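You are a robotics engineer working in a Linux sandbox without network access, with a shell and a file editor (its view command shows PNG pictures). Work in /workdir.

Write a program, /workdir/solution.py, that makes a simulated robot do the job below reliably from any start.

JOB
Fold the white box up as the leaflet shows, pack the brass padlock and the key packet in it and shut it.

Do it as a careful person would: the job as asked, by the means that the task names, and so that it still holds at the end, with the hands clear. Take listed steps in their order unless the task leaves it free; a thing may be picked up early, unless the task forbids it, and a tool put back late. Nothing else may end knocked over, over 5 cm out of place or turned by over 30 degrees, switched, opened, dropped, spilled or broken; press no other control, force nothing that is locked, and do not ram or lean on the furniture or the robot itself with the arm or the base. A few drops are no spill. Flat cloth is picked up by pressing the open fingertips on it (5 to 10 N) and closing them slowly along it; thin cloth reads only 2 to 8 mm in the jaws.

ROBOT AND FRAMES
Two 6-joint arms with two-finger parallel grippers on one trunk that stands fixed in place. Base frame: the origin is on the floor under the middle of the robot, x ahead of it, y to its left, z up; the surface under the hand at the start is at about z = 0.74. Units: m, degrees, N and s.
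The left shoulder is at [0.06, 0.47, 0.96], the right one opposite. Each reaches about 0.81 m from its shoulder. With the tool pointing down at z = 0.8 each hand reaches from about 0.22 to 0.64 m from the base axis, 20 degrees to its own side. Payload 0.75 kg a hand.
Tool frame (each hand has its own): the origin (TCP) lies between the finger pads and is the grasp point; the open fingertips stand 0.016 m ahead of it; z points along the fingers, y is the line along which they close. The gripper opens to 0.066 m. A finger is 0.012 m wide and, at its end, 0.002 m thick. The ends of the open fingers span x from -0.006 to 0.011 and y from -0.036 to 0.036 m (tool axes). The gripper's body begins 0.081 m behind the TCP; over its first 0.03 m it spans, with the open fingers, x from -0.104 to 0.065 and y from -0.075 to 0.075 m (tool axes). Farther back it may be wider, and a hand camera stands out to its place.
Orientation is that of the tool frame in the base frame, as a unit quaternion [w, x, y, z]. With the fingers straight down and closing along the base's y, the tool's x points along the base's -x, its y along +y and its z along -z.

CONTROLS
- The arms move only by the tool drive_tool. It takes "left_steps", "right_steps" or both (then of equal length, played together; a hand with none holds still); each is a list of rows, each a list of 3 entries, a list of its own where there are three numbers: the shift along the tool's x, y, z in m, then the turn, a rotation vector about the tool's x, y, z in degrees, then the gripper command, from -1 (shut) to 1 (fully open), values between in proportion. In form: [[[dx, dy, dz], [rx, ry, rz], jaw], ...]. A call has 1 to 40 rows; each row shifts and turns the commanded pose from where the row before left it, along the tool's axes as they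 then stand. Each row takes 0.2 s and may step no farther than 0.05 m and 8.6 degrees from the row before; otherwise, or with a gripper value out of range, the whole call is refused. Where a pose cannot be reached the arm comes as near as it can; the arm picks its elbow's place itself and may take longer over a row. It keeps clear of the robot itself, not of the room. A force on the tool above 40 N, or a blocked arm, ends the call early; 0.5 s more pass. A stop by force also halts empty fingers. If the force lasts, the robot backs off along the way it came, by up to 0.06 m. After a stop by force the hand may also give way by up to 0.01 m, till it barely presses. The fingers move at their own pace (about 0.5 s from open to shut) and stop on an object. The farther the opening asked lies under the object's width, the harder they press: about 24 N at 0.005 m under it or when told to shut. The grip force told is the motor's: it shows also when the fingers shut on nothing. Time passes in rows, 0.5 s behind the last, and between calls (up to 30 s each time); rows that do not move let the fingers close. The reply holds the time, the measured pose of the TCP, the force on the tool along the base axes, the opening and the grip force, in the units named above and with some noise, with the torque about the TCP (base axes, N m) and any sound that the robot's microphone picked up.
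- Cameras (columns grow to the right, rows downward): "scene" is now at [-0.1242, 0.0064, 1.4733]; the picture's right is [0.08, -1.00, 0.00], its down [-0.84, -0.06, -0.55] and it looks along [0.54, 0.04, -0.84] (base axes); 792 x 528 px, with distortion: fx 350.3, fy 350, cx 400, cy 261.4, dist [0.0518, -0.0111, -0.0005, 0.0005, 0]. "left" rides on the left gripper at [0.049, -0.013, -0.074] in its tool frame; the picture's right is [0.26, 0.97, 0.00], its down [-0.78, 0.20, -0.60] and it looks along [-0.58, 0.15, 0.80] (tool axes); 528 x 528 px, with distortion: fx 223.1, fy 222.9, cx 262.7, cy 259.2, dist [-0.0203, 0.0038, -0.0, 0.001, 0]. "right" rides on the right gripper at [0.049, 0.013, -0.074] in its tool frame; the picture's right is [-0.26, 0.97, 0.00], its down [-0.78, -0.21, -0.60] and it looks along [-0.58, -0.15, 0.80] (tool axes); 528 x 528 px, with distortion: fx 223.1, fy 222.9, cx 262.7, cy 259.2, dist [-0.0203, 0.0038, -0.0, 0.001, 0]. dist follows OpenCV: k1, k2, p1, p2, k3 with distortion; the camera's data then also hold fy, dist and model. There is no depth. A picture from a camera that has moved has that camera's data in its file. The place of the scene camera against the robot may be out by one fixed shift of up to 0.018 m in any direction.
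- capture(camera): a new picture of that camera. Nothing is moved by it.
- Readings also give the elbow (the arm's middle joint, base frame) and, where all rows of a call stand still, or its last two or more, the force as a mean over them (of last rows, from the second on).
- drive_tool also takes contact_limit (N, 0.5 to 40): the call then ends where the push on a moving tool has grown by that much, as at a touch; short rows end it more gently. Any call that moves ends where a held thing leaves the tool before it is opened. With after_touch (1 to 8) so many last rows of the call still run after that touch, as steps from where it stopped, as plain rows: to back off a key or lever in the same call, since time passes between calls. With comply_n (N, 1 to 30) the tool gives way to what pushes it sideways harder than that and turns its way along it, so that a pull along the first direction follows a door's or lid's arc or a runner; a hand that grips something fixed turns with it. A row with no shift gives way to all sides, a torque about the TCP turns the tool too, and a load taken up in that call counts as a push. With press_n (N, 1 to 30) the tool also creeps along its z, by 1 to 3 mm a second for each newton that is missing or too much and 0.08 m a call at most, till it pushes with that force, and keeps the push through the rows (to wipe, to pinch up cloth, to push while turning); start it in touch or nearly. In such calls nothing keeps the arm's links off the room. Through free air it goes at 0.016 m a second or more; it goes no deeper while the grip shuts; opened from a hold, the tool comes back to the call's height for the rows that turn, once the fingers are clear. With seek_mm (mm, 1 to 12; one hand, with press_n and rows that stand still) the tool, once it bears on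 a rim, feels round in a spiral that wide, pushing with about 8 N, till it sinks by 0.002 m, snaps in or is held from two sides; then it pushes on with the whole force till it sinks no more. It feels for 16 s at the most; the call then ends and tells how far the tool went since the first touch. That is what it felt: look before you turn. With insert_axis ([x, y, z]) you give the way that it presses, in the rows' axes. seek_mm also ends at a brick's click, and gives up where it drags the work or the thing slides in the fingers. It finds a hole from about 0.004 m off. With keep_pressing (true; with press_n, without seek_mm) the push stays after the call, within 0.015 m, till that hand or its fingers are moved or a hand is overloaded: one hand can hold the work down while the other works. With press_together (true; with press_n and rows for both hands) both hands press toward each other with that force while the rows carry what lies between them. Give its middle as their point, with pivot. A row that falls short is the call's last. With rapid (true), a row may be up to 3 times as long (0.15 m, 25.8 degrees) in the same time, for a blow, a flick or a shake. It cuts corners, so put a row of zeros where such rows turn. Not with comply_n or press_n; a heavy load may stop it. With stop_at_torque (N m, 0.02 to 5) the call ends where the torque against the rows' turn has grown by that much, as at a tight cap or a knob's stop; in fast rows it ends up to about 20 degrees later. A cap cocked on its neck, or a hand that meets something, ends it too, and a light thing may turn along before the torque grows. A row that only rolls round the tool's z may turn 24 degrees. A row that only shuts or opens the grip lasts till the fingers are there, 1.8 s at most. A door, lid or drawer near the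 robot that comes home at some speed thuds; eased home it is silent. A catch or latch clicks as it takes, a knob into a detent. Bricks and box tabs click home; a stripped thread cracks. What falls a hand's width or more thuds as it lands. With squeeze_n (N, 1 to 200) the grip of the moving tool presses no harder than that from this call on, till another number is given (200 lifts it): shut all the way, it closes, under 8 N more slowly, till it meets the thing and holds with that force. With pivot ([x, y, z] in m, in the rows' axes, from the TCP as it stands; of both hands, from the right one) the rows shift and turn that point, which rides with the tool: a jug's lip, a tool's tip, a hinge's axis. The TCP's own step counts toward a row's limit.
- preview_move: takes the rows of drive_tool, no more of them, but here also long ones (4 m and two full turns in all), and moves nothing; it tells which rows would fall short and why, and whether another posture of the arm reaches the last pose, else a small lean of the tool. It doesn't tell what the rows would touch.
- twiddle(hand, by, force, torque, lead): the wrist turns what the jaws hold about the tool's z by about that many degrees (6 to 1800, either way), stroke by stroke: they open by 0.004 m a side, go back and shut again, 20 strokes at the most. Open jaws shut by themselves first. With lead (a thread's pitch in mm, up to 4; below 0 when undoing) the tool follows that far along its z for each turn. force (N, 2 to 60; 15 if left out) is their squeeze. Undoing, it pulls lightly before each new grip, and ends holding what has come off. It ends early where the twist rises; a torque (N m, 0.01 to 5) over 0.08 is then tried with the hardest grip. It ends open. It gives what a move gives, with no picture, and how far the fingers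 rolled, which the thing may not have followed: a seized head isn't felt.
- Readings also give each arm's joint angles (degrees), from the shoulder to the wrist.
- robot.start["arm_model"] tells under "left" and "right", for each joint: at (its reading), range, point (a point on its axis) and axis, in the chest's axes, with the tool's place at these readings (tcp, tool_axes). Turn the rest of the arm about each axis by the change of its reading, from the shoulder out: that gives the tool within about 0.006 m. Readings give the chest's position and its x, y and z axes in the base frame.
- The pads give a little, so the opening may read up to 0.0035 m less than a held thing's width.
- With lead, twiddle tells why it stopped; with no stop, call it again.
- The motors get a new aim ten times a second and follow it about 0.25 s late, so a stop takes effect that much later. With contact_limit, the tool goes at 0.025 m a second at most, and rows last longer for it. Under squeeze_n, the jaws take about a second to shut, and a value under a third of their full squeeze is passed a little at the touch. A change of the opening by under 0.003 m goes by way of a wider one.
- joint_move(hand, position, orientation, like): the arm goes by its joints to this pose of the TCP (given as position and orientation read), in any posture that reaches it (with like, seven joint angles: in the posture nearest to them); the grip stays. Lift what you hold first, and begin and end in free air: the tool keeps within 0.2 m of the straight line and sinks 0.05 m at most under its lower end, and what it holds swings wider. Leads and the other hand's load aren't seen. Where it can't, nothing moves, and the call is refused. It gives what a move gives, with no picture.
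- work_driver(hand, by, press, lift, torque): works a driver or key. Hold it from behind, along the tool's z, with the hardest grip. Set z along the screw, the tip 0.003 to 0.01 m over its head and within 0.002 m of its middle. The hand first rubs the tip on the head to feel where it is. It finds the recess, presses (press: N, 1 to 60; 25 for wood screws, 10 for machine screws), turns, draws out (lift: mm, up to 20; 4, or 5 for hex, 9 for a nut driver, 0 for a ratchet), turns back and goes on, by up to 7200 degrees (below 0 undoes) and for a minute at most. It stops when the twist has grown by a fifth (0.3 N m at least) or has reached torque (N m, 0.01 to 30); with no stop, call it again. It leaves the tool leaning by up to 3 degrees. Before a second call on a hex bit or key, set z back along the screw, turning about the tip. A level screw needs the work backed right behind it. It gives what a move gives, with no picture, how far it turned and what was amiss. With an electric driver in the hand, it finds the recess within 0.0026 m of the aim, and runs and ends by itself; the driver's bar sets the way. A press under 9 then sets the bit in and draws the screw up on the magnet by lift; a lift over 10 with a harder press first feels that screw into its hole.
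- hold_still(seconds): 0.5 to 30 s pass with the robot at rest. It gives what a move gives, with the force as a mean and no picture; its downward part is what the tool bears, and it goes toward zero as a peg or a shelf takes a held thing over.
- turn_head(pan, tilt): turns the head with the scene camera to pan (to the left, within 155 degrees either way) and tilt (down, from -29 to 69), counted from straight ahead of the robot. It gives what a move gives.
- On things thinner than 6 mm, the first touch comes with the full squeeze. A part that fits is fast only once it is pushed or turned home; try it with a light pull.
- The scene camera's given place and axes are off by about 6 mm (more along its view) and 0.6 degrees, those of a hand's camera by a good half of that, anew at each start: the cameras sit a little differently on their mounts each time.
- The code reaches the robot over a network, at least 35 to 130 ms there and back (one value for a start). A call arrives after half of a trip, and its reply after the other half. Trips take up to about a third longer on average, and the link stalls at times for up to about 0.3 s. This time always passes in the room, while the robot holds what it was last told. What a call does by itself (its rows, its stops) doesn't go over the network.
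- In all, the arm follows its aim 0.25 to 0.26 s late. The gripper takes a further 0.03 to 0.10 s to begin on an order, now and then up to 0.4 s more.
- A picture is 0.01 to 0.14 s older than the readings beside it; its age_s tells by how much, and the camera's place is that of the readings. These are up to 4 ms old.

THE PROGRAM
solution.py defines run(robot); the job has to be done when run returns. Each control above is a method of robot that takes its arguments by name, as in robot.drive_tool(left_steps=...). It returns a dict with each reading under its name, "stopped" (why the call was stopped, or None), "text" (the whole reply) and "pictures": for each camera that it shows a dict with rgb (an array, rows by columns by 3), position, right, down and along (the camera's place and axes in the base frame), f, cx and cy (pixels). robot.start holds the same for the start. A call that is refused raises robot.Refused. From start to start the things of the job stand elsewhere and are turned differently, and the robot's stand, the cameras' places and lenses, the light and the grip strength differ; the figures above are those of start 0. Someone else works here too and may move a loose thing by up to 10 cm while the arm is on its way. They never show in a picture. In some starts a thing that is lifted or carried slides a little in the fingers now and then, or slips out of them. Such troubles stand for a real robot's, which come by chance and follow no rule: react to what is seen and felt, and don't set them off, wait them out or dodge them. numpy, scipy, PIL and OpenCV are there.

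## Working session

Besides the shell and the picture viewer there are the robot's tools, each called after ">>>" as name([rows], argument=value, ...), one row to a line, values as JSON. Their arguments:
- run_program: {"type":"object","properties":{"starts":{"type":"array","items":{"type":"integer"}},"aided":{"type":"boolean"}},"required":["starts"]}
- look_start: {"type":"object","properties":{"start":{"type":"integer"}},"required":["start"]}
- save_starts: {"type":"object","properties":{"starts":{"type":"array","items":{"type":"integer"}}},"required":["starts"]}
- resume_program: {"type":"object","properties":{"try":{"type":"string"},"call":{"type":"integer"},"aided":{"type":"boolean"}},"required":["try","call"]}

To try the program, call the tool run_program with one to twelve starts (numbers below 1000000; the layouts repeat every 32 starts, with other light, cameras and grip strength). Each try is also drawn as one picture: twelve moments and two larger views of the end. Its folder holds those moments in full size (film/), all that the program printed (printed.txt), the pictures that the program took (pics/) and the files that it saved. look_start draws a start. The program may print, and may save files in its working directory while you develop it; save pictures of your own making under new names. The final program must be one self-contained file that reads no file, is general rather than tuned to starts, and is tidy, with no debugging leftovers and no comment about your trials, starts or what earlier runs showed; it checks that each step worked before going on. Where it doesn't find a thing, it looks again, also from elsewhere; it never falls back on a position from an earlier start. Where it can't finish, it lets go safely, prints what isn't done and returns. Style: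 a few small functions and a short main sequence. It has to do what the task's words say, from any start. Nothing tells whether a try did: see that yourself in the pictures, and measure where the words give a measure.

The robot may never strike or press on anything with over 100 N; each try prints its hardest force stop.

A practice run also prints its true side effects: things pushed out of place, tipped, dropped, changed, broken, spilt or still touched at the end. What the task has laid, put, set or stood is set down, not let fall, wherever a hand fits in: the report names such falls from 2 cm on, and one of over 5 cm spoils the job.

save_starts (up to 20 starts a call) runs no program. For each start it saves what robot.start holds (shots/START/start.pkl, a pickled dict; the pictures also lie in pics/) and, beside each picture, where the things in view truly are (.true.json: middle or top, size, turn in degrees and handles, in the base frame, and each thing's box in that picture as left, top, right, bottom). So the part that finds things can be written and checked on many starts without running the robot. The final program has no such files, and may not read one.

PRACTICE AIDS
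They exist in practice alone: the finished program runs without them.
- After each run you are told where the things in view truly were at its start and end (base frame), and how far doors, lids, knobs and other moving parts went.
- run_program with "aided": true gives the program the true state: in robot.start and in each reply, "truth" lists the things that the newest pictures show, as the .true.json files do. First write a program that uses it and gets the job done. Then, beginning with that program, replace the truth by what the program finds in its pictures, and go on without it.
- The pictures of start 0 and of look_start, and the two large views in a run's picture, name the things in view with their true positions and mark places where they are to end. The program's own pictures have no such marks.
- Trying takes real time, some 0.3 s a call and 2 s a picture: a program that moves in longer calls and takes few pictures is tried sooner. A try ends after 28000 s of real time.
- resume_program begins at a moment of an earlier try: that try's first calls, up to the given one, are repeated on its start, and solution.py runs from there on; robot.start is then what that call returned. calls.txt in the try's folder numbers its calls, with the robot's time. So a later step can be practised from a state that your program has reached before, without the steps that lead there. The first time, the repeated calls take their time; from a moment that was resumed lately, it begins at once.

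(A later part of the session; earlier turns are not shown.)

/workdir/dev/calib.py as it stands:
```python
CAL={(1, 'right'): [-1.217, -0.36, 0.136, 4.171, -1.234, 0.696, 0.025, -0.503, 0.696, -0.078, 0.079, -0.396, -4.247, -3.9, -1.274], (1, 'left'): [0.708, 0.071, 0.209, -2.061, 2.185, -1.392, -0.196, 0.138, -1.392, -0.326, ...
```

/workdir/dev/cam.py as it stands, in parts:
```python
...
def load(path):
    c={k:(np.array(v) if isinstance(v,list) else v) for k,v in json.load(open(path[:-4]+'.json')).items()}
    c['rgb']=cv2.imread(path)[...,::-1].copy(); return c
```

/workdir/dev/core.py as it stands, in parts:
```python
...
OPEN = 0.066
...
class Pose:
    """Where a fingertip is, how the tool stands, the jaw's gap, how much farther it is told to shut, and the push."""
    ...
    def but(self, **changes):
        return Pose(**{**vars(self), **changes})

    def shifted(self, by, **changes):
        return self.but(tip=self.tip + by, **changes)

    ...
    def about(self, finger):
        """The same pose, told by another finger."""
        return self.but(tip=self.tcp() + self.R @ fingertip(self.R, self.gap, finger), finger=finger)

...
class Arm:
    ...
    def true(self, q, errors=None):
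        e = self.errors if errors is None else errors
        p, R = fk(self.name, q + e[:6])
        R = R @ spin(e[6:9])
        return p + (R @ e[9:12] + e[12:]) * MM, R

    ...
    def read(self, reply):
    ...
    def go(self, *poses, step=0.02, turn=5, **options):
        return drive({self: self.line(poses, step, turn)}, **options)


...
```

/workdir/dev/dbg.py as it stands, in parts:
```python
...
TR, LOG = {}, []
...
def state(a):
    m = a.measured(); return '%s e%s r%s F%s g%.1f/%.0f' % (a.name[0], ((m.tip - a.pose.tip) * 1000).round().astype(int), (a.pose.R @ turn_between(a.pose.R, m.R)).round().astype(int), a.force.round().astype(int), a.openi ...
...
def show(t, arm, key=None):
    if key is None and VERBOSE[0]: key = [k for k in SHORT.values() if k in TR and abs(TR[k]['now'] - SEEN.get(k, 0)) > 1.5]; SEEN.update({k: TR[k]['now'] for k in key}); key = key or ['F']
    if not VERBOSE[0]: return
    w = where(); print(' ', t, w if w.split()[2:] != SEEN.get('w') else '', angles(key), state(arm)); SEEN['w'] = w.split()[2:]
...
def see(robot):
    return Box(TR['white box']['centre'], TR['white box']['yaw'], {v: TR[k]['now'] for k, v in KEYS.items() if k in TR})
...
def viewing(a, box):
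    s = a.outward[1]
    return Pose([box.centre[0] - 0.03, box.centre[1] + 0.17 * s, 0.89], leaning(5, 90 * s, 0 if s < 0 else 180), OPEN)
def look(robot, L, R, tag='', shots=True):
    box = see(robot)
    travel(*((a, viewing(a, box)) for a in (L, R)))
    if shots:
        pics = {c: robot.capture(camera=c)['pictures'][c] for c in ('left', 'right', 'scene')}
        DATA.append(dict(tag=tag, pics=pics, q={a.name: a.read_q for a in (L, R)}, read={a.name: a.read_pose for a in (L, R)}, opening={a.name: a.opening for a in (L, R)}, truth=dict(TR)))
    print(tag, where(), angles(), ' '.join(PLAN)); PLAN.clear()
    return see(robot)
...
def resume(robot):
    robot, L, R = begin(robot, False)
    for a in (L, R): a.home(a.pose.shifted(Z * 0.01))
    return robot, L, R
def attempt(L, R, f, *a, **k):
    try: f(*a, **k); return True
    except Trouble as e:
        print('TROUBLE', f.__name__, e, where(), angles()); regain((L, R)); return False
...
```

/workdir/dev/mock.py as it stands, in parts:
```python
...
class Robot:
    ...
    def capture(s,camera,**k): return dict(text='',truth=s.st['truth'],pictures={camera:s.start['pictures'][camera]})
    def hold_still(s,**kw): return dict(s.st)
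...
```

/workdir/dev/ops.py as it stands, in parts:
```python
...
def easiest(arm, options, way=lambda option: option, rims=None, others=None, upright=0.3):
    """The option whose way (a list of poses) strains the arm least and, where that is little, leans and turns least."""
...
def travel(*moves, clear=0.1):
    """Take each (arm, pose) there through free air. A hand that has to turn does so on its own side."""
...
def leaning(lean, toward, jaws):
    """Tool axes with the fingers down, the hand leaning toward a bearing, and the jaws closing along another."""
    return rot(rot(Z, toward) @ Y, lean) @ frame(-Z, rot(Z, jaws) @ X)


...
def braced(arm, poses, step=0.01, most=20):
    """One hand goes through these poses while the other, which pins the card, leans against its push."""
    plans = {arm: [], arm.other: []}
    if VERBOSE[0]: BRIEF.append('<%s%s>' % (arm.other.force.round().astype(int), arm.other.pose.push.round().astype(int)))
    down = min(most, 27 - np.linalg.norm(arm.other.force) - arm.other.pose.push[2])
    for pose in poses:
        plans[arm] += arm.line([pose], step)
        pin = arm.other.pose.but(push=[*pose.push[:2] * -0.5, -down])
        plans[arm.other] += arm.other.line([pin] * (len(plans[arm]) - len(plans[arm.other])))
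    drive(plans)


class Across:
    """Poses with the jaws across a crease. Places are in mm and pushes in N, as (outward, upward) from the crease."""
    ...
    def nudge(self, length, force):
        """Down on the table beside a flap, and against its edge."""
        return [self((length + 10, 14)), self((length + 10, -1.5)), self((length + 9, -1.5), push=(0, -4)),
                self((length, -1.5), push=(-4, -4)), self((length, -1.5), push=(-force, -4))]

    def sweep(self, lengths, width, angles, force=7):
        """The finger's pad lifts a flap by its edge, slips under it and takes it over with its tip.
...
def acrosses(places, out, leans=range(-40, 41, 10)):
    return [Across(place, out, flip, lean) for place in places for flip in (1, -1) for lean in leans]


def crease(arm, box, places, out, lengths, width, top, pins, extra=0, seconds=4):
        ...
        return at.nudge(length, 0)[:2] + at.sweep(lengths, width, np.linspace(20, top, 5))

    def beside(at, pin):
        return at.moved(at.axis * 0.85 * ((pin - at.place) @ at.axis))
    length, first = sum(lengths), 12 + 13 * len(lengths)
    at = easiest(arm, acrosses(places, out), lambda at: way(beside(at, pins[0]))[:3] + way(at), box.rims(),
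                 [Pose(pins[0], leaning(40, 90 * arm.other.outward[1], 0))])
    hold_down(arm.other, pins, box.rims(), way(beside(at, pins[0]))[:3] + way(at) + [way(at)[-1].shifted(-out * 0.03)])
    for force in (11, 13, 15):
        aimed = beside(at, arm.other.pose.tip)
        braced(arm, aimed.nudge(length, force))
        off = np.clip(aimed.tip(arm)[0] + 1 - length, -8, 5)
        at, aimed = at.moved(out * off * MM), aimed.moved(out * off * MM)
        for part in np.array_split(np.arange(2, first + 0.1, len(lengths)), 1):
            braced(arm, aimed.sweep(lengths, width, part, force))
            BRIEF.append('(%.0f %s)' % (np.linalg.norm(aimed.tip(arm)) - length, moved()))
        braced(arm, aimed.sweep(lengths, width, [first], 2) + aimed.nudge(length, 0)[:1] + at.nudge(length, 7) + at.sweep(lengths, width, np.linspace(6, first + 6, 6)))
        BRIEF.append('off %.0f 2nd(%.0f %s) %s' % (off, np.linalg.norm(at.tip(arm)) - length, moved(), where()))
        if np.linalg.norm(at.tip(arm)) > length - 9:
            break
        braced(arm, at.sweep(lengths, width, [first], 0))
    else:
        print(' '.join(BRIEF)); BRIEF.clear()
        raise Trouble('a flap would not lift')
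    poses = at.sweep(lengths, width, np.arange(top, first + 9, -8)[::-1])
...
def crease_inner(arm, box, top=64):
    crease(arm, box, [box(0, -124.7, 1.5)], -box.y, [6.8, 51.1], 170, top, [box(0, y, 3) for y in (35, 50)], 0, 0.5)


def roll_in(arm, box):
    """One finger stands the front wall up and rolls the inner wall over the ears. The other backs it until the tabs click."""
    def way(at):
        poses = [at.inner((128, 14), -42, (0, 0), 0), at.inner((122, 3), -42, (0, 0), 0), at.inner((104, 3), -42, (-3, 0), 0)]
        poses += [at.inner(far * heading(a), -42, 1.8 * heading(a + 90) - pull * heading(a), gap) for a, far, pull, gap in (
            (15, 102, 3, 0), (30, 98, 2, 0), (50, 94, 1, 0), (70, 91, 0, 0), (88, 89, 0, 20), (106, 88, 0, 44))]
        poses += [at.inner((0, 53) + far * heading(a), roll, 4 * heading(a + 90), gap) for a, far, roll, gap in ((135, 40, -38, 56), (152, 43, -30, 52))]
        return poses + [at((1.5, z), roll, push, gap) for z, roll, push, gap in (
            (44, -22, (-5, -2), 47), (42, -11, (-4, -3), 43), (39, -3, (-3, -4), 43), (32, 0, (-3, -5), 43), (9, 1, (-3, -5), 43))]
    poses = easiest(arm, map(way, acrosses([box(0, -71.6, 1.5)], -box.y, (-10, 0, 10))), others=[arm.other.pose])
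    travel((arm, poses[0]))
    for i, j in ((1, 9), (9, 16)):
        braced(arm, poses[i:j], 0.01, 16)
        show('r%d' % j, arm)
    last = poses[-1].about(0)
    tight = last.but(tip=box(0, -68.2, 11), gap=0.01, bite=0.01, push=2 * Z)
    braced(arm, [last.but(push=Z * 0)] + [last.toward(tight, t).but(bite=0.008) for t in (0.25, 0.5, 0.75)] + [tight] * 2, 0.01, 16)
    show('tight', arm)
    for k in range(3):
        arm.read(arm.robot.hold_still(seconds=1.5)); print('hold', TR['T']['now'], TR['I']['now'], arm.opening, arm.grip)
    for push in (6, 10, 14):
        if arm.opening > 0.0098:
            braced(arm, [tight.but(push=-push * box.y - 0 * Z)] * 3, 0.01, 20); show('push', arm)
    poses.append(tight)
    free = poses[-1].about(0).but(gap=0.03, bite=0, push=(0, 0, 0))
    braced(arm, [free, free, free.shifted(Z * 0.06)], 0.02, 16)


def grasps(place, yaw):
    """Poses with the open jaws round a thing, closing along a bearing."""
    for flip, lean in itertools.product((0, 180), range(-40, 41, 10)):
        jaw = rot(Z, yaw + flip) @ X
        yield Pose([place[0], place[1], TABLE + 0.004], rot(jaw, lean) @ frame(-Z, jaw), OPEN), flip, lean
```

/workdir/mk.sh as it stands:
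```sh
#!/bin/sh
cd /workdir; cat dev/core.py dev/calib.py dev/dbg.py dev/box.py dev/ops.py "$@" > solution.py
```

View /workdir/tmp/a.png

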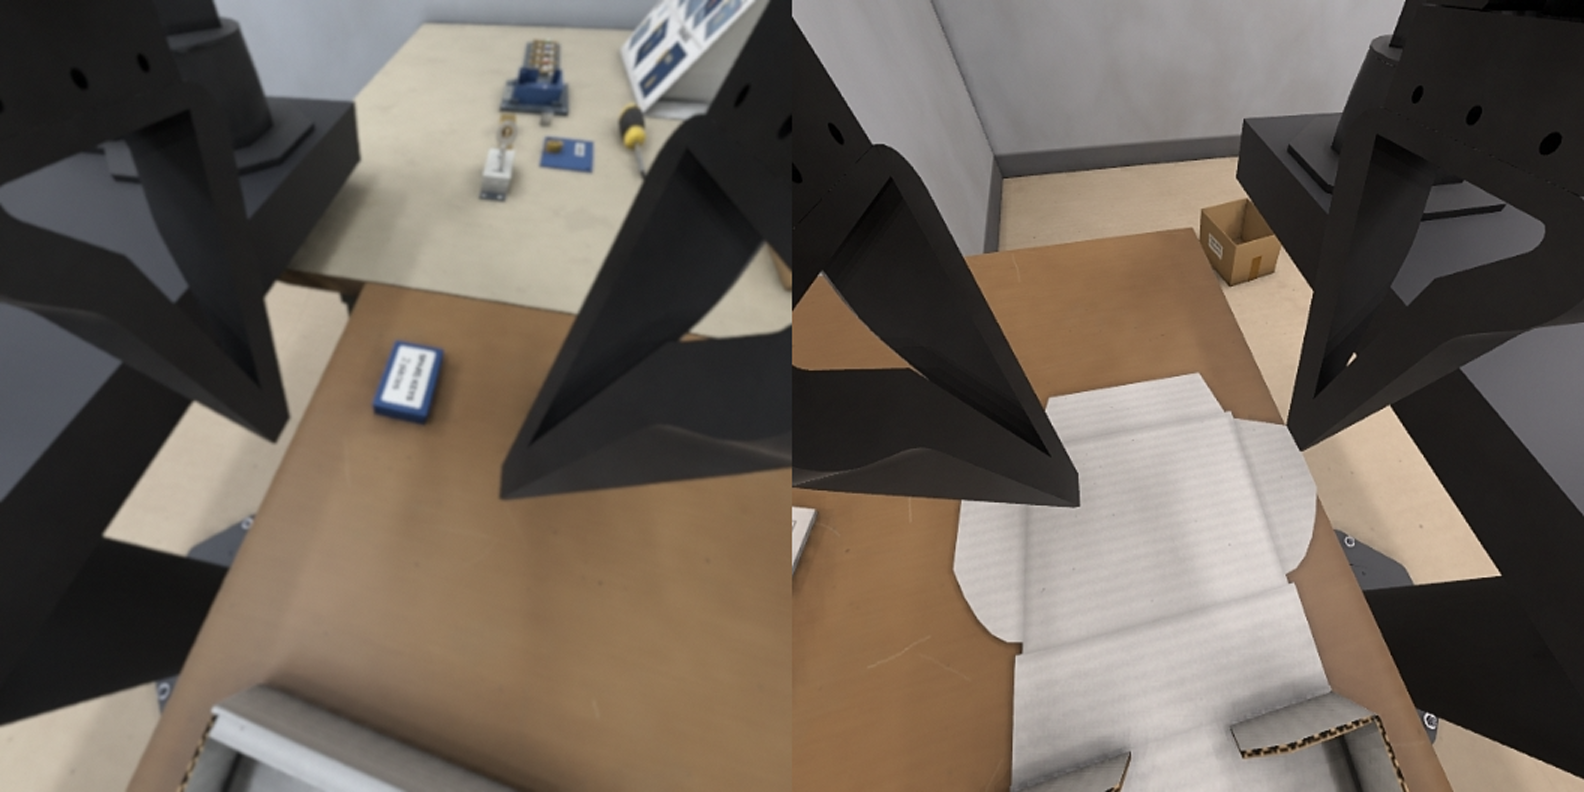

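```bash
cd /workdir; sed -i 's/leaning(5, 90 \* s, 0 if s < 0 else 180), OPEN)/leaning(5, 90 * s, 180 if s < 0 else 0), OPEN)/' dev/dbg.py; python3 - <<'E'
s=open('dev/ops.py').read()
a=s.index("    for k in range(3):\n        arm.read(arm.robot.hold"); b=s.index("    poses.append(tight)")
s=s[:a]+'''    arm.read(arm.robot.hold_still(seconds=1.5)); print('hold', TR['T']['now'], TR['I']['now'], arm.opening, arm.grip)
'''+s[b:]
open('dev/ops.py','w').write(s)
E
cat > dev/h3.py <<'E'
def main(robot):
    robot, L, R = resume(robot)
    box = see(robot)
    crease_inner(L, box)
    attempt(L, R, roll_in, L, see(robot))
    box = look(robot, L, R, 'front', False)
    travel((R, Pose(box(30, -10, 30), leaning(30, -90, 180), OPEN)))
    robot.capture(camera='right')
    travel((R, viewing(R, box)))
    top = Pose(box(0, -67.5, 58), leaning(0, 0, 0))
    travel((L, top.shifted(Z * 0.01)))
    for push in (0, 6, 12, 18, 24):
        L.go(top.but(push=-push * Z), top.but(push=-push * Z)); show('press', L, ['F', 'T', 'I'])
    L.go(top, top.shifted(Z * 0.02)); show('off', L, ['F', 'T', 'I'])
E
./mk.sh dev/h3.py
```

```text
(no output)
```

>>> resume_program(try="050_start23", call=97, aided=true)

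```text
start 23: the program ran to its end; ended at 269 s after 29 calls; force stops 0; side effects: none; picture: runs/059_start23/film.png
truly, at the start (base frame, m): white box middle [0.424, -0.049, 0.741], turned -173.0 degrees; brass padlock middle [0.382, 0.335, 0.748], turned -17.0 degrees; white box inside top [0.424, -0.051, 0.743], turned -173.0 degrees; key packet middle [0.422, 0.204, 0.748], turned -35.0 degrees; white box right side middle [0.312, -0.062, 0.741], turned to -0.0 degrees (shut 90.0, open 0.0); white box right front ear middle [0.3, 0.034, 0.741], turned to -0.0 degrees (shut 90.0, open 0.0); white box right back ear middle [0.323, -0.159, 0.741], turned to 0.0 degrees (shut 90.0, open 0.0); white box front wall middle [0.413, 0.048, 0.741], turned to -0.0 degrees (shut 90.0, open 0.0); white box back wall middle [0.436, -0.147, 0.741], turned to -0.0 degrees (shut 90.0, open 0.0); white box wall top middle [0.409, 0.078, 0.741], turned to -0.0 degrees (shut 90.0, open 0.0); white box inner wall middle [0.406, 0.107, 0.741], turned to -0.0 degrees (shut 90.0, open 0.0); white box left side middle [0.536, -0.036, 0.741], turned to -0.0 degrees (shut 90.0, open 0.0); white box right lid wing middle [0.345, -0.254, 0.741], turned to 0.0 degrees (shut 90.0, open 0.0); white box left front ear middle [0.525, 0.061, 0.741], turned to -0.0 degrees (shut 90.0, open 0.0); white box lid middle [0.446, -0.239, 0.741], turned to -0.0 degrees (shut 90.0, open 0.0); white box left back ear middle [0.548, -0.133, 0.741], turned to 0.0 degrees (shut 90.0, open 0.0)
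truly, at the end (base frame, m): white box middle [0.382, -0.024, 0.742], turned 178.0 degrees; brass padlock middle [0.457, 0.272, 0.748], turned 0.0 degrees; white box inside top [0.382, -0.025, 0.743], turned 178.0 degrees; key packet middle [0.328, 0.27, 0.748], turned -90.0 degrees; white box wall top middle [0.384, 0.045, 0.796], turned to 70.0 degrees (shut 90.0, open 0.0); white box inner wall middle [0.384, 0.041, 0.771], turned to 107.8 degrees (shut 90.0, open 0.0); white box front wall middle [0.384, 0.048, 0.768], turned to 89.7 degrees (shut 90.0, open 0.0); white box left front ear middle [0.441, 0.043, 0.768], turned to 89.6 degrees (shut 90.0, open 0.0); white box right front ear middle [0.327, 0.047, 0.768], turned to 89.6 degrees (shut 90.0, open 0.0); white box left side middle [0.468, -0.026, 0.768], turned to 90.1 degrees (shut 90.0, open 0.0); white box right side middle [0.295, -0.021, 0.768], turned to 90.0 degrees (shut 90.0, open 0.0); white box right back ear middle [0.322, -0.089, 0.768], turned to 90.6 degrees (shut 90.0, open 0.0); white box left back ear middle [0.437, -0.094, 0.768], turned to 88.5 degrees (shut 90.0, open 0.0); white box lid middle [0.375, -0.215, 0.741], turned to 0.0 degrees (shut 90.0, open 0.0); white box back wall middle [0.379, -0.122, 0.742], turned to -0.0 degrees (shut 90.0, open 0.0); white box right lid wing middle [0.273, -0.214, 0.742], turned to 0.0 degrees (shut 90.0, open 0.0)
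truly, parts that move: white box right side turns from 90 (shut) to 0 (open) degrees: -0 at the start, -0 to 90.1 on the way, 90 at the end; white box right front ear turns from 90 (shut) to 0 (open) degrees: -0 at the start, -0 to 90.3 on the way, 89.6 at the end; white box right back ear turns from 90 (shut) to 0 (open) degrees: 0 at the start, 0 to 90.7 on the way, 90.6 at the end; white box front wall turns from 90 (shut) to 0 (open) degrees: -0 at the start, -0.1 to 90.5 on the way, 89.7 at the end; white box back wall turns from 90 (shut) to 0 (open) degrees: -0 at the start, -0 to 1.3 on the way, -0 at the end; white box wall top turns from 90 (shut) to 0 (open) degrees: -0 at the start, -0 to 97.8 on the way, 70 at the end; white box inner wall turns from 90 (shut) to 0 (open) degrees: -0 at the start, -0.1 to 109.4 on the way, 107.8 at the end; white box left side turns from 90 (shut) to 0 (open) degrees: -0 at the start, -0 to 90.2 on the way, 90.1 at the end
<[-2 -4 21][  0   0 -18]> <[ -4 -11  26][  0   5 -20]> (0 R=90 L=90 rf=90 lf=91 rb=91 lb=89 F=3 T=14 I=14) <[ -7 -12  25][  0   5 -18]> off 1 2nd(1 F=6) t226 box 383 -22 741 178.0 t0 <[-4 -9 21][  0   4 -16]> F=0 T=26 I=18 [43. 37.] <[-1 -5 23][  0   3 -20]> T=33 [38. 41.] held - tip [38. 41.] F[-14.  22.   7.] [-0. -5. -2.] <[-2 -5 22][  0   2 -20]>
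  r9 t241 box 384 -22 741 178.0 t0 F=90 T=26 I=12 l e[1 0 3] r[0 0 0] F[-6  9  5] g43.8/0
  r16  T=98 I=39 l e[ 1  0 -1] r[0 0 0] F[-8 17  8] g43.8/5
  tight t247 box 384 -21 743 178.0 t1 T=72 I=101 l e[ 0 -2  0] r[0 0 0] F[  9 -11  -5] g14.4/18
hold 70.7 109.4 0.0085 19.7
front t256 box 382 -24 741 178.0 t0 R=90 L=90 rf=90 lf=90 rb=91 lb=88 F=90 T=70 I=108 l0.49 r0.35 l0.74
  press t264 box 382 -24 741 178.0 t0 F=90 T=70 I=108 l e[1 1 3] r[0 0 0] F[ 2 -2  5] g0.1/17
  press  F=90 T=70 I=108 l e[0 1 0] r[0 0 0] F[ 4 -5 11] g0.1/17
  press  F=90 T=70 I=108 l e[0 1 0] r[0 0 0] F[ 2 -2 18] g0.1/18
  press  F=90 T=70 I=108 l e[1 2 0] r[0 0 0] F[ 0 -1 23] g0.1/17
  press  F=90 T=70 I=108 l e[1 2 0] r[0 0 0] F[ 2 -2 28] g0.1/18
  off t269 box 382 -24 742 178.0 t0 F=90 T=70 I=108 l e[ 0  1 -2] r[0 0 0] F[ 5 -7 -5] g0.1/17
```

```bash
cd /workdir; ls runs/059_start23/pics | tail -5; python3 - <<'E'
import glob, cv2, numpy as np
f=sorted(glob.glob('runs/059_start23/pics/*right.png'))[-1]
im=cv2.imread(f); cv2.imwrite('tmp/a.png',cv2.resize(np.rot90(im,2).copy(),None,fx=2,fy=2,interpolation=cv2.INTER_CUBIC))
E
```

```text
123_scene.png
124_scene.json
124_scene.png
148_right.json
148_right.png
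```

View /workdir/tmp/a.png

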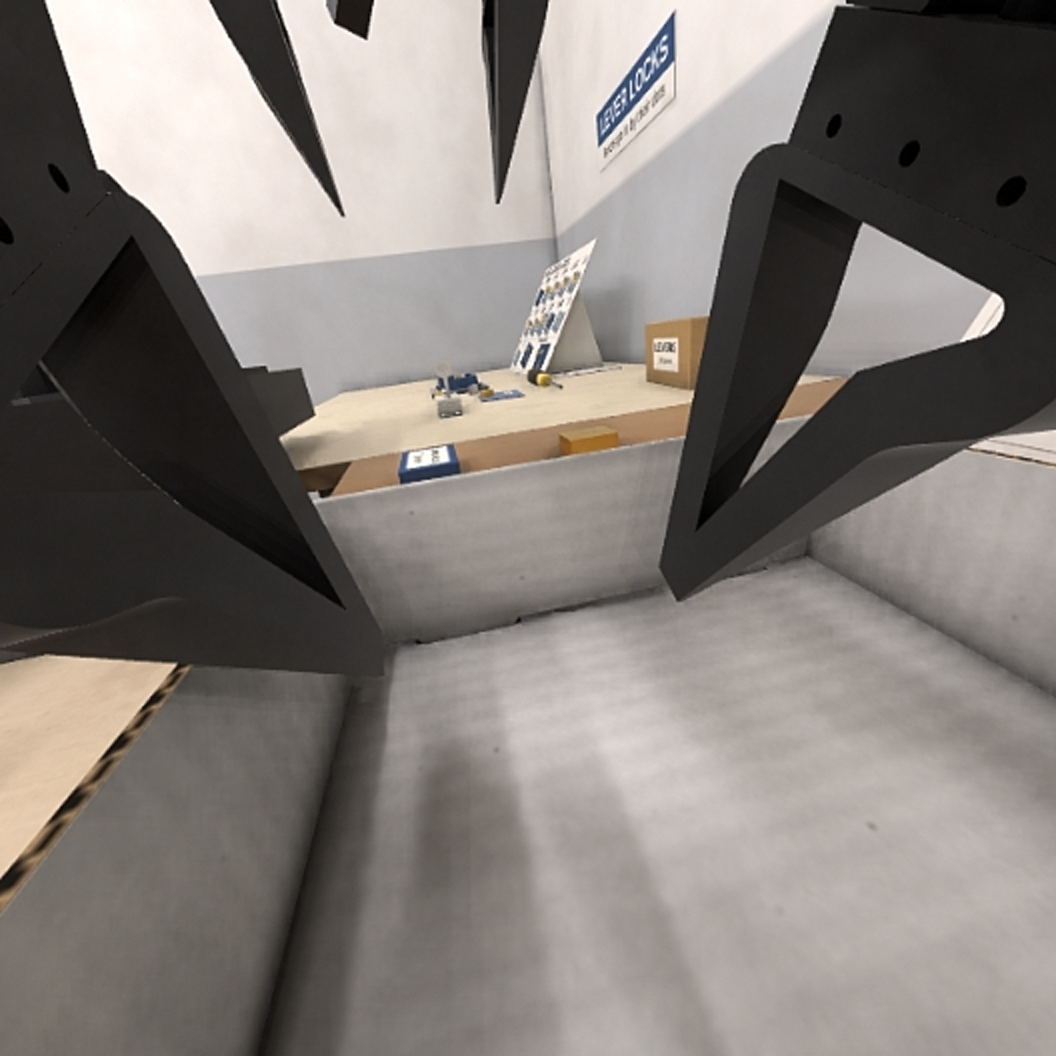

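```bash
cd /workdir; python3 - <<'E'
import pickle, numpy as np, json
d=pickle.load(open('runs/058_start23/data.pkl','rb'))[-1]
for k in ('white box','white box inside','F','T','I','R','rb'):
    print(k,d['truth'].get(k))
print()
for t in json.load(open('shots/23/pics/000_scene.true.json'))['things']:
    if t['name'] in ('white box','white box inner wall','white box wall top','white box front wall'): print(t)
E
ls runs/04[5-9]*/pics | head -30
```

```text
white box {'name': 'white box', 'centre': [0.381, -0.024, 0.741], 'size': [0.173, 0.143, 0.003], 'yaw': 178.0, 'tilt': 0, 'foot_top_z': [0.74, 0.743]}
white box inside {'name': 'white box inside', 'top': [0.381, -0.026, 0.743], 'size': [0.146, 0.106], 'yaw': 178.0}
F {'name': 'white box front wall', 'centre': [0.383, 0.047, 0.768], 'moves': 'turns', 'axis': [1.0, -0.04, 0.0], 'pivot': [0.383, 0.047, 0.741], 'now': 89.8, 'shut_open': [90.0, 0.0]}
T {'name': 'white box wall top', 'centre': [0.383, 0.044, 0.796], 'moves': 'turns', 'axis': [1.0, -0.04, 0.0], 'pivot': [0.383, 0.047, 0.795], 'now': 69.6, 'shut_open': [90.0, 0.0]}
I {'name': 'white box inner wall', 'centre': [0.383, 0.04, 0.771], 'handles': [[0.383, 0.039, 0.753]], 'moves': 'turns', 'axis': [1.0, -0.04, 0.0], 'pivot': [0.383, 0.041, 0.797], 'now': 108.5, 'shut_open': [90.0, 0.0]}
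R {'name': 'white box right side', 'centre': [0.295, -0.021, 0.768], 'moves': 'turns', 'axis': [0.04, 1.0, 0.0], 'pivot': [0.295, -0.021, 0.741], 'now': 90.1, 'shut_open': [90.0, 0.0]}
rb {'name': 'white box right back ear', 'centre': [0.322, -0.09, 0.768], 'handles': [[0.344, -0.091, 0.764]], 'moves': 'turns', 'axis': [0.0, 0.0, 1.0], 'pivot': [0.292, -0.089, 0.769], 'now': 90.6, 'shut_open': [90.0, 0.0]}

{'name': 'white box', 'centre': [0.424, -0.049, 0.741], 'size': [0.173, 0.143, 0.003], 'yaw': -173.0, 'tilt': 0, 'foot_top_z': [0.74, 0.743], 'box': [511, 223, 594, 310]}
{'name': 'white box front wall', 'centre': [0.413, 0.048, 0.741], 'moves': 'turns', 'axis': [0.99, 0.12, 0.0], 'pivot': [0.416, 0.022, 0.741], 'now': -0.0, 'shut_open': [90.0, 0.0], 'box': [485, 217, 526, 289]}
{'name': 'white box wall top', 'centre': [0.409, 0.078, 0.741], 'moves': 'turns', 'axis': [0.99, 0.12, 0.0], 'pivot': [0.409, 0.074, 0.741], 'now': -0.0, 'shut_open': [90.0, 0.0], 'box': [483, 218, 501, 280]}
{'name': 'white box inner wall', 'centre': [0.406, 0.107, 0.741], 'handles': [[0.403, 0.125, 0.741]], 'moves': 'turns', 'axis': [0.99, 0.12, 0.0], 'pivot': [0.409, 0.081, 0.741], 'now': -0.0, 'shut_open': [90.0, 0.0], 'box': [458, 213, 499, 279]}
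runs/045_start1/pics:
000_left.json
000_left.png
000_right.json
000_right.png
000_scene.json
000_scene.png
003_scene.json
003_scene.png
201_scene.json
201_scene.png

runs/045_start27/pics:
000_left.json
000_left.png
000_right.json
000_right.png
000_scene.json
000_scene.png
003_scene.json
003_scene.png
189_scene.json
189_scene.png

runs/046_start1/pics:
000_left.json
000_left.png
000_right.json
000_right.png
000_scene.json
```

```bash
cd /workdir; tail -14 runs/059_start23/calls.txt; grep -il "click\|thud\|sound\|heard" runs/*/printed.txt runs/*/calls.txt | head; cat > dev/h4.py <<'E'
def main(robot):
    robot, L, R = resume(robot)
    box = see(robot)
    def rep(t): print(t, TR['t'], [TR[k]['now'] for k in ('F', 'T', 'I', 'rf', 'lf')], round(L.opening * 1000, 1), L.grip, state(L))
    at = Across(box(0, -71.6, 1.5), -box.y, 1, 0)
    at = easiest(L, acrosses([box(0, -71.6, 1.5)], -box.y, (0,)), lambda at: [at((1.5, 9))])
    pose = at((6, 7), 1, (0, 0), 20).about(0)
    travel((L, pose)); rep('round')
    for n in (3, 5, 7, 10, 14, 200):
        L.go(*[pose.but(gap=0.01, bite=0.01)] * 8, squeeze_n=n); rep(n)
    print(robot.last['text']); print([k for k in robot.last])
    for n in (10, 5, 2):
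        L.go(*[pose.but(gap=0.01, bite=0.01)] * 5, squeeze_n=n); rep(n)
    L.go(pose, pose, squeeze_n=200); rep('open')
    L.read(robot.hold_still(seconds=3)); rep('later')
E
./mk.sh dev/h4.py
```

```text
113 247.2 s drive_tool
114 249.4 s hold_still
115 251.0 s drive_tool
116 255.5 s drive_tool
117 258.0 s drive_tool
118 258.1 s capture
119 260.4 s drive_tool
120 262.5 s drive_tool
121 263.5 s drive_tool
122 264.6 s drive_tool
123 265.6 s drive_tool
124 266.7 s drive_tool
125 267.7 s drive_tool
126 269.4 s drive_tool
runs/022_start1/printed.txt
```

>>> resume_program(try="059_start23", call=116, aided=true)

```text
start 23: the program ran to its end; ended at 286 s after 15 calls; force stops 0; side effects: none; picture: runs/060_start23/film.png
truly, at the start (base frame, m): white box middle [0.424, -0.049, 0.741], turned -173.0 degrees; brass padlock middle [0.382, 0.335, 0.748], turned -17.0 degrees; white box inside top [0.424, -0.051, 0.743], turned -173.0 degrees; key packet middle [0.422, 0.204, 0.748], turned -35.0 degrees; white box right side middle [0.312, -0.062, 0.741], turned to -0.0 degrees (shut 90.0, open 0.0); white box right front ear middle [0.3, 0.034, 0.741], turned to -0.0 degrees (shut 90.0, open 0.0); white box right back ear middle [0.323, -0.159, 0.741], turned to 0.0 degrees (shut 90.0, open 0.0); white box front wall middle [0.413, 0.048, 0.741], turned to -0.0 degrees (shut 90.0, open 0.0); white box back wall middle [0.436, -0.147, 0.741], turned to -0.0 degrees (shut 90.0, open 0.0); white box wall top middle [0.409, 0.078, 0.741], turned to -0.0 degrees (shut 90.0, open 0.0); white box inner wall middle [0.406, 0.107, 0.741], turned to -0.0 degrees (shut 90.0, open 0.0); white box left side middle [0.536, -0.036, 0.741],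 turned to -0.0 degrees (shut 90.0, open 0.0); white box right lid wing middle [0.345, -0.254, 0.741], turned to 0.0 degrees (shut 90.0, open 0.0); white box left front ear middle [0.525, 0.061, 0.741], turned to -0.0 degrees (shut 90.0, open 0.0); white box lid middle [0.446, -0.239, 0.741], turned to -0.0 degrees (shut 90.0, open 0.0); white box left back ear middle [0.548, -0.133, 0.741], turned to 0.0 degrees (shut 90.0, open 0.0)
truly, at the end (base frame, m): white box middle [0.381, -0.025, 0.742], turned 178.0 degrees; brass padlock middle [0.457, 0.272, 0.748], turned 0.0 degrees; white box inside top [0.381, -0.027, 0.743], turned 178.0 degrees; key packet middle [0.328, 0.27, 0.748], turned -90.0 degrees; white box front wall middle [0.384, 0.046, 0.768], turned to 89.6 degrees (shut 90.0, open 0.0); white box inner wall middle [0.383, 0.039, 0.77], turned to 102.6 degrees (shut 90.0, open 0.0); white box wall top middle [0.384, 0.043, 0.795], turned to 76.4 degrees (shut 90.0, open 0.0); white box right front ear middle [0.326, 0.045, 0.768], turned to 89.6 degrees (shut 90.0, open 0.0); white box left front ear middle [0.441, 0.041, 0.768], turned to 89.6 degrees (shut 90.0, open 0.0); white box right side middle [0.295, -0.022, 0.768], turned to 90.1 degrees (shut 90.0, open 0.0); white box left side middle [0.468, -0.028, 0.768], turned to 90.1 degrees (shut 90.0, open 0.0); white box right back ear middle [0.322, -0.091, 0.768], turned to 90.5 degrees (shut 90.0, open 0.0); white box left back ear middle [0.436, -0.096, 0.768], turned to 88.4 degrees (shut 90.0, open 0.0); white box back wall middle [0.378, -0.124, 0.742], turned to 0.0 degrees (shut 90.0, open 0.0); white box lid middle [0.375, -0.217, 0.742], turned to -0.0 degrees (shut 90.0, open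 0.0); white box right lid wing middle [0.273, -0.216, 0.742], turned to 0.0 degrees (shut 90.0, open 0.0)
truly, parts that move: white box right side turns from 90 (shut) to 0 (open) degrees: -0 at the start, -0 to 90.1 on the way, 90.1 at the end; white box right front ear turns from 90 (shut) to 0 (open) degrees: -0 at the start, -0 to 90.6 on the way, 89.6 at the end; white box right back ear turns from 90 (shut) to 0 (open) degrees: 0 at the start, 0 to 90.7 on the way, 90.5 at the end; white box front wall turns from 90 (shut) to 0 (open) degrees: -0 at the start, -0.1 to 90.5 on the way, 89.6 at the end; white box back wall turns from 90 (shut) to 0 (open) degrees: -0 at the start, -0 to 1.1 on the way, 0 at the end; white box wall top turns from 90 (shut) to 0 (open) degrees: -0 at the start, -0 to 97.7 on the way, 76.4 at the end; white box inner wall turns from 90 (shut) to 0 (open) degrees: -0 at the start, -0.1 to 109.6 on the way, 102.6 at the end; white box left side turns from 90 (shut) to 0 (open) degrees: -0 at the start, -0 to 90.2 on the way, 90.1 at the end
und 261.6 [89.8, 69.7, 108.5, 89.6, 89.6] 20.0 0.0 l e[ 0 -1  1] r[0 0 0] F[ 2 -2  4] g20.0/0
3 265.0 [89.9, 72.4, 107.8, 89.6, 89.6] 9.2 4.3 l e[ 0 -1  0] r[0 0 0] F[-4  6  5] g9.2/4
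5 267.2 [89.8, 73.7, 106.5, 89.6, 89.6] 9.2 3.7 l e[ 0 -1  0] r[0 0 0] F[-4  6  5] g9.2/4
7 269.5 [89.8, 74.0, 106.2, 89.6, 89.6] 9.1 6.3 l e[ 0 -1  0] r[0 0 0] F[-5  6  4] g9.1/6
10 271.7 [89.8, 74.1, 106.1, 89.6, 89.6] 8.5 10.5 l e[ 0 -1  0] r[0 0 0] F[-5  6  6] g8.5/10
14 274.0 [89.8, 74.2, 106.1, 89.6, 89.6] 8.4 13.0 l e[ 0 -1  0] r[0 0 0] F[-5  6  6] g8.4/13
200 276.2 [89.9, 74.2, 106.1, 89.6, 89.6] 8.4 21.9 l e[ 0 -1  0] r[0 0 0] F[-5  7  5] g8.4/22
t: 276.2
left_position: [0.3835, 0.0498, 0.7626]
left_orientation: [-0.02, 0.999, -0.031, -0.018]
left_contact_force: [-5.0, 6.9, 4.7]
left_mean force: [-4.75, 6.62, 5.35]
left_torque: [-0.25, -0.25, -0.04]
left_opening: 0.0084
left_finger_force: 21.9
left_joint angles: [52.4, 52.1, 0.0, 64.8, 0.1, 66.2, -131.3]
left_elbow: [0.2254, 0.2522, 1.0995]
right_position: [0.3554, -0.1937, 0.9086]
right_orientation: [0.01, 0.742, -0.67, -0.007]
right_contact_force: [0.0, -1.0, -0.2]
right_mean force: [-0.29, -0.33, -0.76]
right_torque: [0.02, -0.06, -0.03]
right_opening: 0.0658
right_finger_force: 0.0
right_joint angles: [42.7, 15.2, 0.0, 99.5, 0.8, 66.5, -53.6]
right_elbow: [0.1605, -0.3814, 1.2347]
left joints allow a turn about the tool's z of: [40.0, -300.0]
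chest position: [-0.0002, 0.0001, 0.9602]
chest axes: [[1.0, 0.0, 0.0001], [0.0, 1.0, 0.0], [-0.0001, 0.0, 1.0]]
head pan, tilt: [25.3, 57.5]
['stopped', 'text', 't', 'left_position', 'left_orientation', 'left_contact_force', 'left_mean force', 'left_torque', 'left_opening', 'left_finger_force', 'left_joint angles', 'left_elbow', 'right_position', 'right_orientation', 'right_contact_force', 'right_mean force', 'right_torque', 'right_opening', 'right_finger_force', 'right_joint angles', 'right_elbow', "left joints allow a turn about the tool's z of", 'chest position', 'chest axes', 'head pan, tilt', 'truth', 'pictures']
10 277.9 [89.8, 74.4, 105.9, 89.6, 89.6] 8.7 11.8 l e[ 0 -1  0] r[0 0 0] F[-4  8  6] g8.7/12
5 279.6 [89.8, 74.7, 105.5, 89.6, 89.6] 9.2 4.9 l e[ 0 -1  0] r[0 0 0] F[-4  5  6] g9.2/5
2 281.2 [89.8, 76.3, 104.0, 89.6, 89.6] 9.1 2.7 l e[ 0 -1 -1] r[0 0 0] F[ 2 -2  5] g9.1/3
open 282.5 [89.6, 76.4, 102.6, 89.6, 89.6] 20.1 0.1 l e[ 0  0 -1] r[0 0 0] F[-4  6  3] g20.1/0
later 286.1 [89.6, 76.4, 102.6, 89.6, 89.6] 20.1 0.1 l e[ 0  0 -2] r[0 0 0] F[-4  5  2] g20.1/0
```

```bash
cd /workdir; grep -i "click\|thud\|sound\|heard" runs/022_start1/printed.txt | cut -c1-250
```

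```text
r [ 422 -609  742] err [ 0.  -0.9  2.8] F[-7  5 10] g0.2 box [0.402, -0.337, 0.744] -176.0 t1 L=-0.4 rb=0.5 F=-0.6 B=0.4 lid=-0.5 rw=0.9 lw=0.4 flap=-11.0 heard: thud
r [ 425 -615  746] err [ 0.8  2.9 -0.2] F[0 0 6] g0.1 box [0.403, -0.361, 0.745] -176.0 t1 L=-0.6 rb=0.5 F=-0.5 B=-0.8 lid=-2.3 rw=0.9 lw=0.4 flap=-9.9 heard: thud
r [ 423 -610  743] err [ 0.2 -0.7  0.1] F[-10   8   6] g0.0 box [0.197, -0.658, 0.179] 138.0 t103  heard: thud
r [ 421 -585  755] err [-0.6 -2.3 -0.9] F[ 1 -1  3] g0.0 box [0.2, -0.82, 0.002] 76.0 t180  heard: thud
```

```bash
cd /workdir; tail -3 runs/060_start23/calls.txt; python3 - <<'E'
s=open('dev/ops.py').read()
a=s.index("    arm.read(arm.robot.hold_still(seconds=1.5)); print('hold'"); b=s.index("def grasps")
s=s[:a]+'''    for squeeze in (200, 200, 3, 2, 2):
        arm.go(*[tight] * 5, squeeze_n=squeeze)
        print(squeeze, TR['T']['now'], TR['I']['now'], arm.opening, arm.grip)
    free = tight.but(gap=0.024, bite=0, push=(0, 0, 0))
    arm.go(free, free, free.shifted(Z * 0.06), squeeze_n=200)
    show('free', arm)
    top = free.but(tip=box(0, -66.5, 58), gap=0)
    arm.go(top.shifted(Z * 0.012), top.shifted(Z * 0.012))
    for push in (0, 8, 16, 22):
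        arm.go(top.but(push=-push * Z), top.but(push=-push * Z)); show('press', arm, ['F', 'T', 'I'])
    arm.go(top, top.shifted(Z * 0.02)); show('off', arm, ['F', 'T', 'I'])


'''+s[b:]
open('dev/ops.py','w').write(s)
E
cat > dev/h3.py <<'E'
def main(robot):
    robot, L, R = resume(robot)
    box = see(robot)
    crease_inner(L, box)
    attempt(L, R, roll_in, L, see(robot))
    box = look(robot, L, R, 'front')
E
sed -i "/if VERBOSE\[0\]: BRIEF.append('<%s%s>'/d" dev/ops.py
./mk.sh dev/h3.py
```

```text
129 281.2 s drive_tool
130 282.5 s drive_tool
131 286.1 s hold_still
```

>>> resume_program(try="050_start23", call=97, aided=true)

```text
start 23: the program ran to its end; ended at 269 s after 32 calls; force stops 0; side effects: none; picture: runs/061_start23/film.png
truly, at the start (base frame, m): white box middle [0.424, -0.049, 0.741], turned -173.0 degrees; brass padlock middle [0.382, 0.335, 0.748], turned -17.0 degrees; white box inside top [0.424, -0.051, 0.743], turned -173.0 degrees; key packet middle [0.422, 0.204, 0.748], turned -35.0 degrees; white box right side middle [0.312, -0.062, 0.741], turned to -0.0 degrees (shut 90.0, open 0.0); white box right front ear middle [0.3, 0.034, 0.741], turned to -0.0 degrees (shut 90.0, open 0.0); white box right back ear middle [0.323, -0.159, 0.741], turned to 0.0 degrees (shut 90.0, open 0.0); white box front wall middle [0.413, 0.048, 0.741], turned to -0.0 degrees (shut 90.0, open 0.0); white box back wall middle [0.436, -0.147, 0.741], turned to -0.0 degrees (shut 90.0, open 0.0); white box wall top middle [0.409, 0.078, 0.741], turned to -0.0 degrees (shut 90.0, open 0.0); white box inner wall middle [0.406, 0.107, 0.741], turned to -0.0 degrees (shut 90.0, open 0.0); white box left side middle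 [0.536, -0.036, 0.741], turned to -0.0 degrees (shut 90.0, open 0.0); white box right lid wing middle [0.345, -0.254, 0.741], turned to 0.0 degrees (shut 90.0, open 0.0); white box left front ear middle [0.525, 0.061, 0.741], turned to -0.0 degrees (shut 90.0, open 0.0); white box lid middle [0.446, -0.239, 0.741], turned to -0.0 degrees (shut 90.0, open 0.0); white box left back ear middle [0.548, -0.133, 0.741], turned to 0.0 degrees (shut 90.0, open 0.0)
truly, at the end (base frame, m): white box middle [0.381, -0.025, 0.742], turned 178.0 degrees; brass padlock middle [0.457, 0.272, 0.748], turned 0.0 degrees; white box inside top [0.381, -0.027, 0.743], turned 178.0 degrees; key packet middle [0.328, 0.27, 0.748], turned -90.0 degrees; white box inner wall middle [0.387, 0.132, 0.742], turned to -0.8 degrees (shut 90.0, open 0.0); white box lid middle [0.374, -0.216, 0.742], turned to -0.0 degrees (shut 90.0, open 0.0); white box right front ear middle [0.326, 0.045, 0.768], turned to 90.1 degrees (shut 90.0, open 0.0); white box right back ear middle [0.321, -0.091, 0.768], turned to 90.6 degrees (shut 90.0, open 0.0); white box wall top middle [0.386, 0.103, 0.742], turned to -0.8 degrees (shut 90.0, open 0.0); white box back wall middle [0.377, -0.123, 0.742], turned to 0.0 degrees (shut 90.0, open 0.0); white box front wall middle [0.384, 0.073, 0.742], turned to 0.8 degrees (shut 90.0, open 0.0); white box left back ear middle [0.435, -0.096, 0.768], turned to 88.6 degrees (shut 90.0, open 0.0); white box right lid wing middle [0.272, -0.216, 0.742], turned to 0.0 degrees (shut 90.0, open 0.0); white box left front ear middle [0.44, 0.04, 0.768], turned to 91.0 degrees (shut 90.0, open 0.0); white box lid flap middle [0.371, -0.305, 0.742], turned to 0.0 degrees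 (shut 90.0, open 0.0); white box left lid wing middle [0.476, -0.223, 0.742], turned to 0.0 degrees (shut 90.0, open 0.0)
truly, parts that move: white box right side turns from 90 (shut) to 0 (open) degrees: -0 at the start, -0 to 89.6 on the way, 89.5 at the end; white box right front ear turns from 90 (shut) to 0 (open) degrees: -0 at the start, -0 to 90.1 on the way, 90.1 at the end; white box right back ear turns from 90 (shut) to 0 (open) degrees: 0 at the start, 0 to 90.7 on the way, 90.6 at the end; white box front wall turns from 90 (shut) to 0 (open) degrees: -0 at the start, -0 to 6 on the way, 0.8 at the end; white box back wall turns from 90 (shut) to 0 (open) degrees: -0 at the start, -0 to 0.3 on the way, 0 at the end; white box wall top turns from 90 (shut) to 0 (open) degrees: -0 at the start, -0.9 to 14 on the way, -0.8 at the end; white box inner wall turns from 90 (shut) to 0 (open) degrees: -0 at the start, -0.9 to 13.6 on the way, -0.8 at the end; white box left side turns from 90 (shut) to 0 (open) degrees: -0 at the start, -0 to 90.2 on the way, 90.1 at the end
(-0 R=90 L=90 rf=90 lf=91 rb=91 lb=89 F=3 T=14 I=14) off 1 2nd(1 F=6 T=12 I=12) t226 box 382 -23 741 178.0 t0 F=1 T=-1 I=-1 [24. 38.] - [22. 41.] held - tip [22. 41.] F[-9. 12.  2.] [-0. -5. -2.]
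  r9 t241 box 383 -23 741 178.0 t0 F=1 l e[-3 -2  1] r[0 0 0] F[-6  6  4] g43.7/0
  r16  F=1 l e[-8 -5 -3] r[-1  0  0] F[-6  9  4] g43.1/0
  tight  F=1 l e[ 0 -2  2] r[0 0 0] F[ 11 -15  -6] g0.0/18
200 -0.9 -0.9 0.0 17.7
200 -0.9 -0.9 0.0 17.9
3 -0.9 -0.9 0.0 17.0
2 -0.9 -0.9 0.0 17.2
2 -0.9 -0.9 0.0 17.6
  free  F=1 l e[-2  2 -1] r[0 0 0] F[ 0  0 -7] g23.9/0
  press  F=1 T=-1 I=-1 l e[0 1 2] r[0 0 0] F[ 2 -3  5] g0.0/18
  press  F=1 T=-1 I=-1 l e[-2  4 -9] r[1 1 0] F[1 0 3] g0.0/18
  press  F=1 T=-1 I=-1 l e[ -7   9 -19] r[2 2 1] F[ 1 -2  3] g0.0/18
  press  F=1 T=-1 I=-1 l e[ -9  12 -26] r[2 2 1] F[0 0 2] g0.0/17
  off  F=1 T=-1 I=-1 l e[-1  2  1] r[0 0 0] F[ 0  0 -6] g0.0/18
front t268 box 381 -25 742 178.0 t0 R=90 L=90 rf=90 lf=91 rb=91 lb=89 l0.49 r0.35 l0.76
```

```bash
cd /workdir; python3 - <<'E'
s=open('dev/ops.py').read()
s=s.replace("for force in (11, 13, 15):","for force in (13, 15, 16):").replace("most=20","most=22").replace("27 - np.linalg.norm(arm.other.force)","28 - np.linalg.norm(arm.other.force)")
s=s.replace("at.nudge(length, 7) + at.sweep(lengths, width, np.linspace(6, first + 6, 6)))","at.nudge(length, width / 18) + at.sweep(lengths, width, np.linspace(6, first + 6, 6), width / 18))")
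open('dev/ops.py','w').write(s)
E
./mk.sh dev/h3.py
```

```text
(no output)
```

>>> resume_program(try="050_start23", call=97, aided=true)

```text
start 23: the program ran to its end; ended at 256 s after 22 calls; force stops 0; side effects: none; picture: runs/062_start23/film.png
truly, at the start (base frame, m): white box middle [0.424, -0.049, 0.741], turned -173.0 degrees; brass padlock middle [0.382, 0.335, 0.748], turned -17.0 degrees; white box inside top [0.424, -0.051, 0.743], turned -173.0 degrees; key packet middle [0.422, 0.204, 0.748], turned -35.0 degrees; white box right side middle [0.312, -0.062, 0.741], turned to -0.0 degrees (shut 90.0, open 0.0); white box right front ear middle [0.3, 0.034, 0.741], turned to -0.0 degrees (shut 90.0, open 0.0); white box right back ear middle [0.323, -0.159, 0.741], turned to 0.0 degrees (shut 90.0, open 0.0); white box front wall middle [0.413, 0.048, 0.741], turned to -0.0 degrees (shut 90.0, open 0.0); white box back wall middle [0.436, -0.147, 0.741], turned to -0.0 degrees (shut 90.0, open 0.0); white box wall top middle [0.409, 0.078, 0.741], turned to -0.0 degrees (shut 90.0, open 0.0); white box inner wall middle [0.406, 0.107, 0.741], turned to -0.0 degrees (shut 90.0, open 0.0); white box left side middle [0.536, -0.036, 0.741], turned to -0.0 degrees (shut 90.0, open 0.0); white box right lid wing middle [0.345, -0.254, 0.741], turned to 0.0 degrees (shut 90.0, open 0.0); white box left front ear middle [0.525, 0.061, 0.741], turned to -0.0 degrees (shut 90.0, open 0.0); white box lid middle [0.446, -0.239, 0.741], turned to -0.0 degrees (shut 90.0, open 0.0); white box left back ear middle [0.548, -0.133, 0.741], turned to 0.0 degrees (shut 90.0, open 0.0)
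truly, at the end (base frame, m): white box middle [0.384, -0.045, 0.741], turned 178.0 degrees; brass padlock middle [0.457, 0.272, 0.748], turned 0.0 degrees; white box inside top [0.383, -0.046, 0.743], turned 178.0 degrees; key packet middle [0.328, 0.27, 0.748], turned -90.0 degrees; white box inner wall middle [0.387, 0.048, 0.811], turned to 17.4 degrees (shut 90.0, open 0.0); white box wall top middle [0.388, 0.061, 0.785], turned to 51.4 degrees (shut 90.0, open 0.0); white box front wall middle [0.387, 0.044, 0.762], turned to 49.2 degrees (shut 90.0, open 0.0); white box right front ear middle [0.327, 0.026, 0.77], turned to 89.4 degrees (shut 90.0, open 0.0); white box lid middle [0.376, -0.236, 0.742], turned to -0.0 degrees (shut 90.0, open 0.0); white box right back ear middle [0.322, -0.11, 0.77], turned to 90.9 degrees (shut 90.0, open 0.0); white box back wall middle [0.38, -0.143, 0.742], turned to 0.0 degrees (shut 90.0, open 0.0); white box right lid wing middle [0.274, -0.235, 0.742], turned to 0.0 degrees (shut 90.0, open 0.0); white box left back ear middle [0.441, -0.116, 0.771], turned to 88.7 degrees (shut 90.0, open 0.0); white box left front ear middle [0.446, 0.022, 0.771], turned to 89.4 degrees (shut 90.0, open 0.0); white box lid flap middle [0.373, -0.324, 0.741], turned to 0.0 degrees (shut 90.0, open 0.0); white box left lid wing middle [0.478, -0.243, 0.742], turned to 0.0 degrees (shut 90.0, open 0.0)
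truly, parts that move: white box right side turns from 90 (shut) to 0 (open) degrees: -0 at the start, -0 to 90.4 on the way, 86.3 at the end; white box right front ear turns from 90 (shut) to 0 (open) degrees: -0 at the start, -0 to 91.9 on the way, 89.4 at the end; white box right back ear turns from 90 (shut) to 0 (open) degrees: 0 at the start, 0 to 90.9 on the way, 90.9 at the end; white box front wall turns from 90 (shut) to 0 (open) degrees: -0 at the start, -0.1 to 90.3 on the way, 49.2 at the end; white box back wall turns from 90 (shut) to 0 (open) degrees: -0 at the start, -0 to 0.2 on the way, 0 at the end; white box wall top turns from 90 (shut) to 0 (open) degrees: -0 at the start, -0.2 to 96.5 on the way, 51.4 at the end; white box inner wall turns from 90 (shut) to 0 (open) degrees: -0 at the start, -0.2 to 37.2 on the way, 17.4 at the end; white box left side turns from 90 (shut) to 0 (open) degrees: -0 at the start, -0 to 90.4 on the way, 83.8 at the end
(-2 R=90 L=90 rf=90 lf=91 rb=91 lb=89 T=18 I=17) off 1 2nd(-2 T=21) t226 box 382 -23 741 178.0 t0 T=30 I=19 [40. 37.] T=36 [35. 41.] held - tip [35. 41.] F[-13.  20.   6.] [-0. -5. -2.]
  r9 t242 box 383 -23 741 178.0 t0 F=89 T=29 I=13 l e[ 1 -1  4] r[-1  0  0] F[-6  7  6] g44.0/1
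  ! 245.8 stopped in row 14 (left hand): the held thing left the tool; the commanded pose is now the measured one
TROUBLE roll_in the arms were stopped: stopped in row 14 (left hand): the held thing left the tool; the commanded pose is now the measured one t246 box 383 -23 741 178.0 t0 R=90 L=90 rf=92 lf=92 rb=91 lb=89 F=90 T=96 I=37
front t256 box 384 -45 741 178.0 t0 R=86 L=84 rf=89 lf=89 rb=91 lb=89 F=49 T=51 I=17 l0.49 r0.35 l0.76
```

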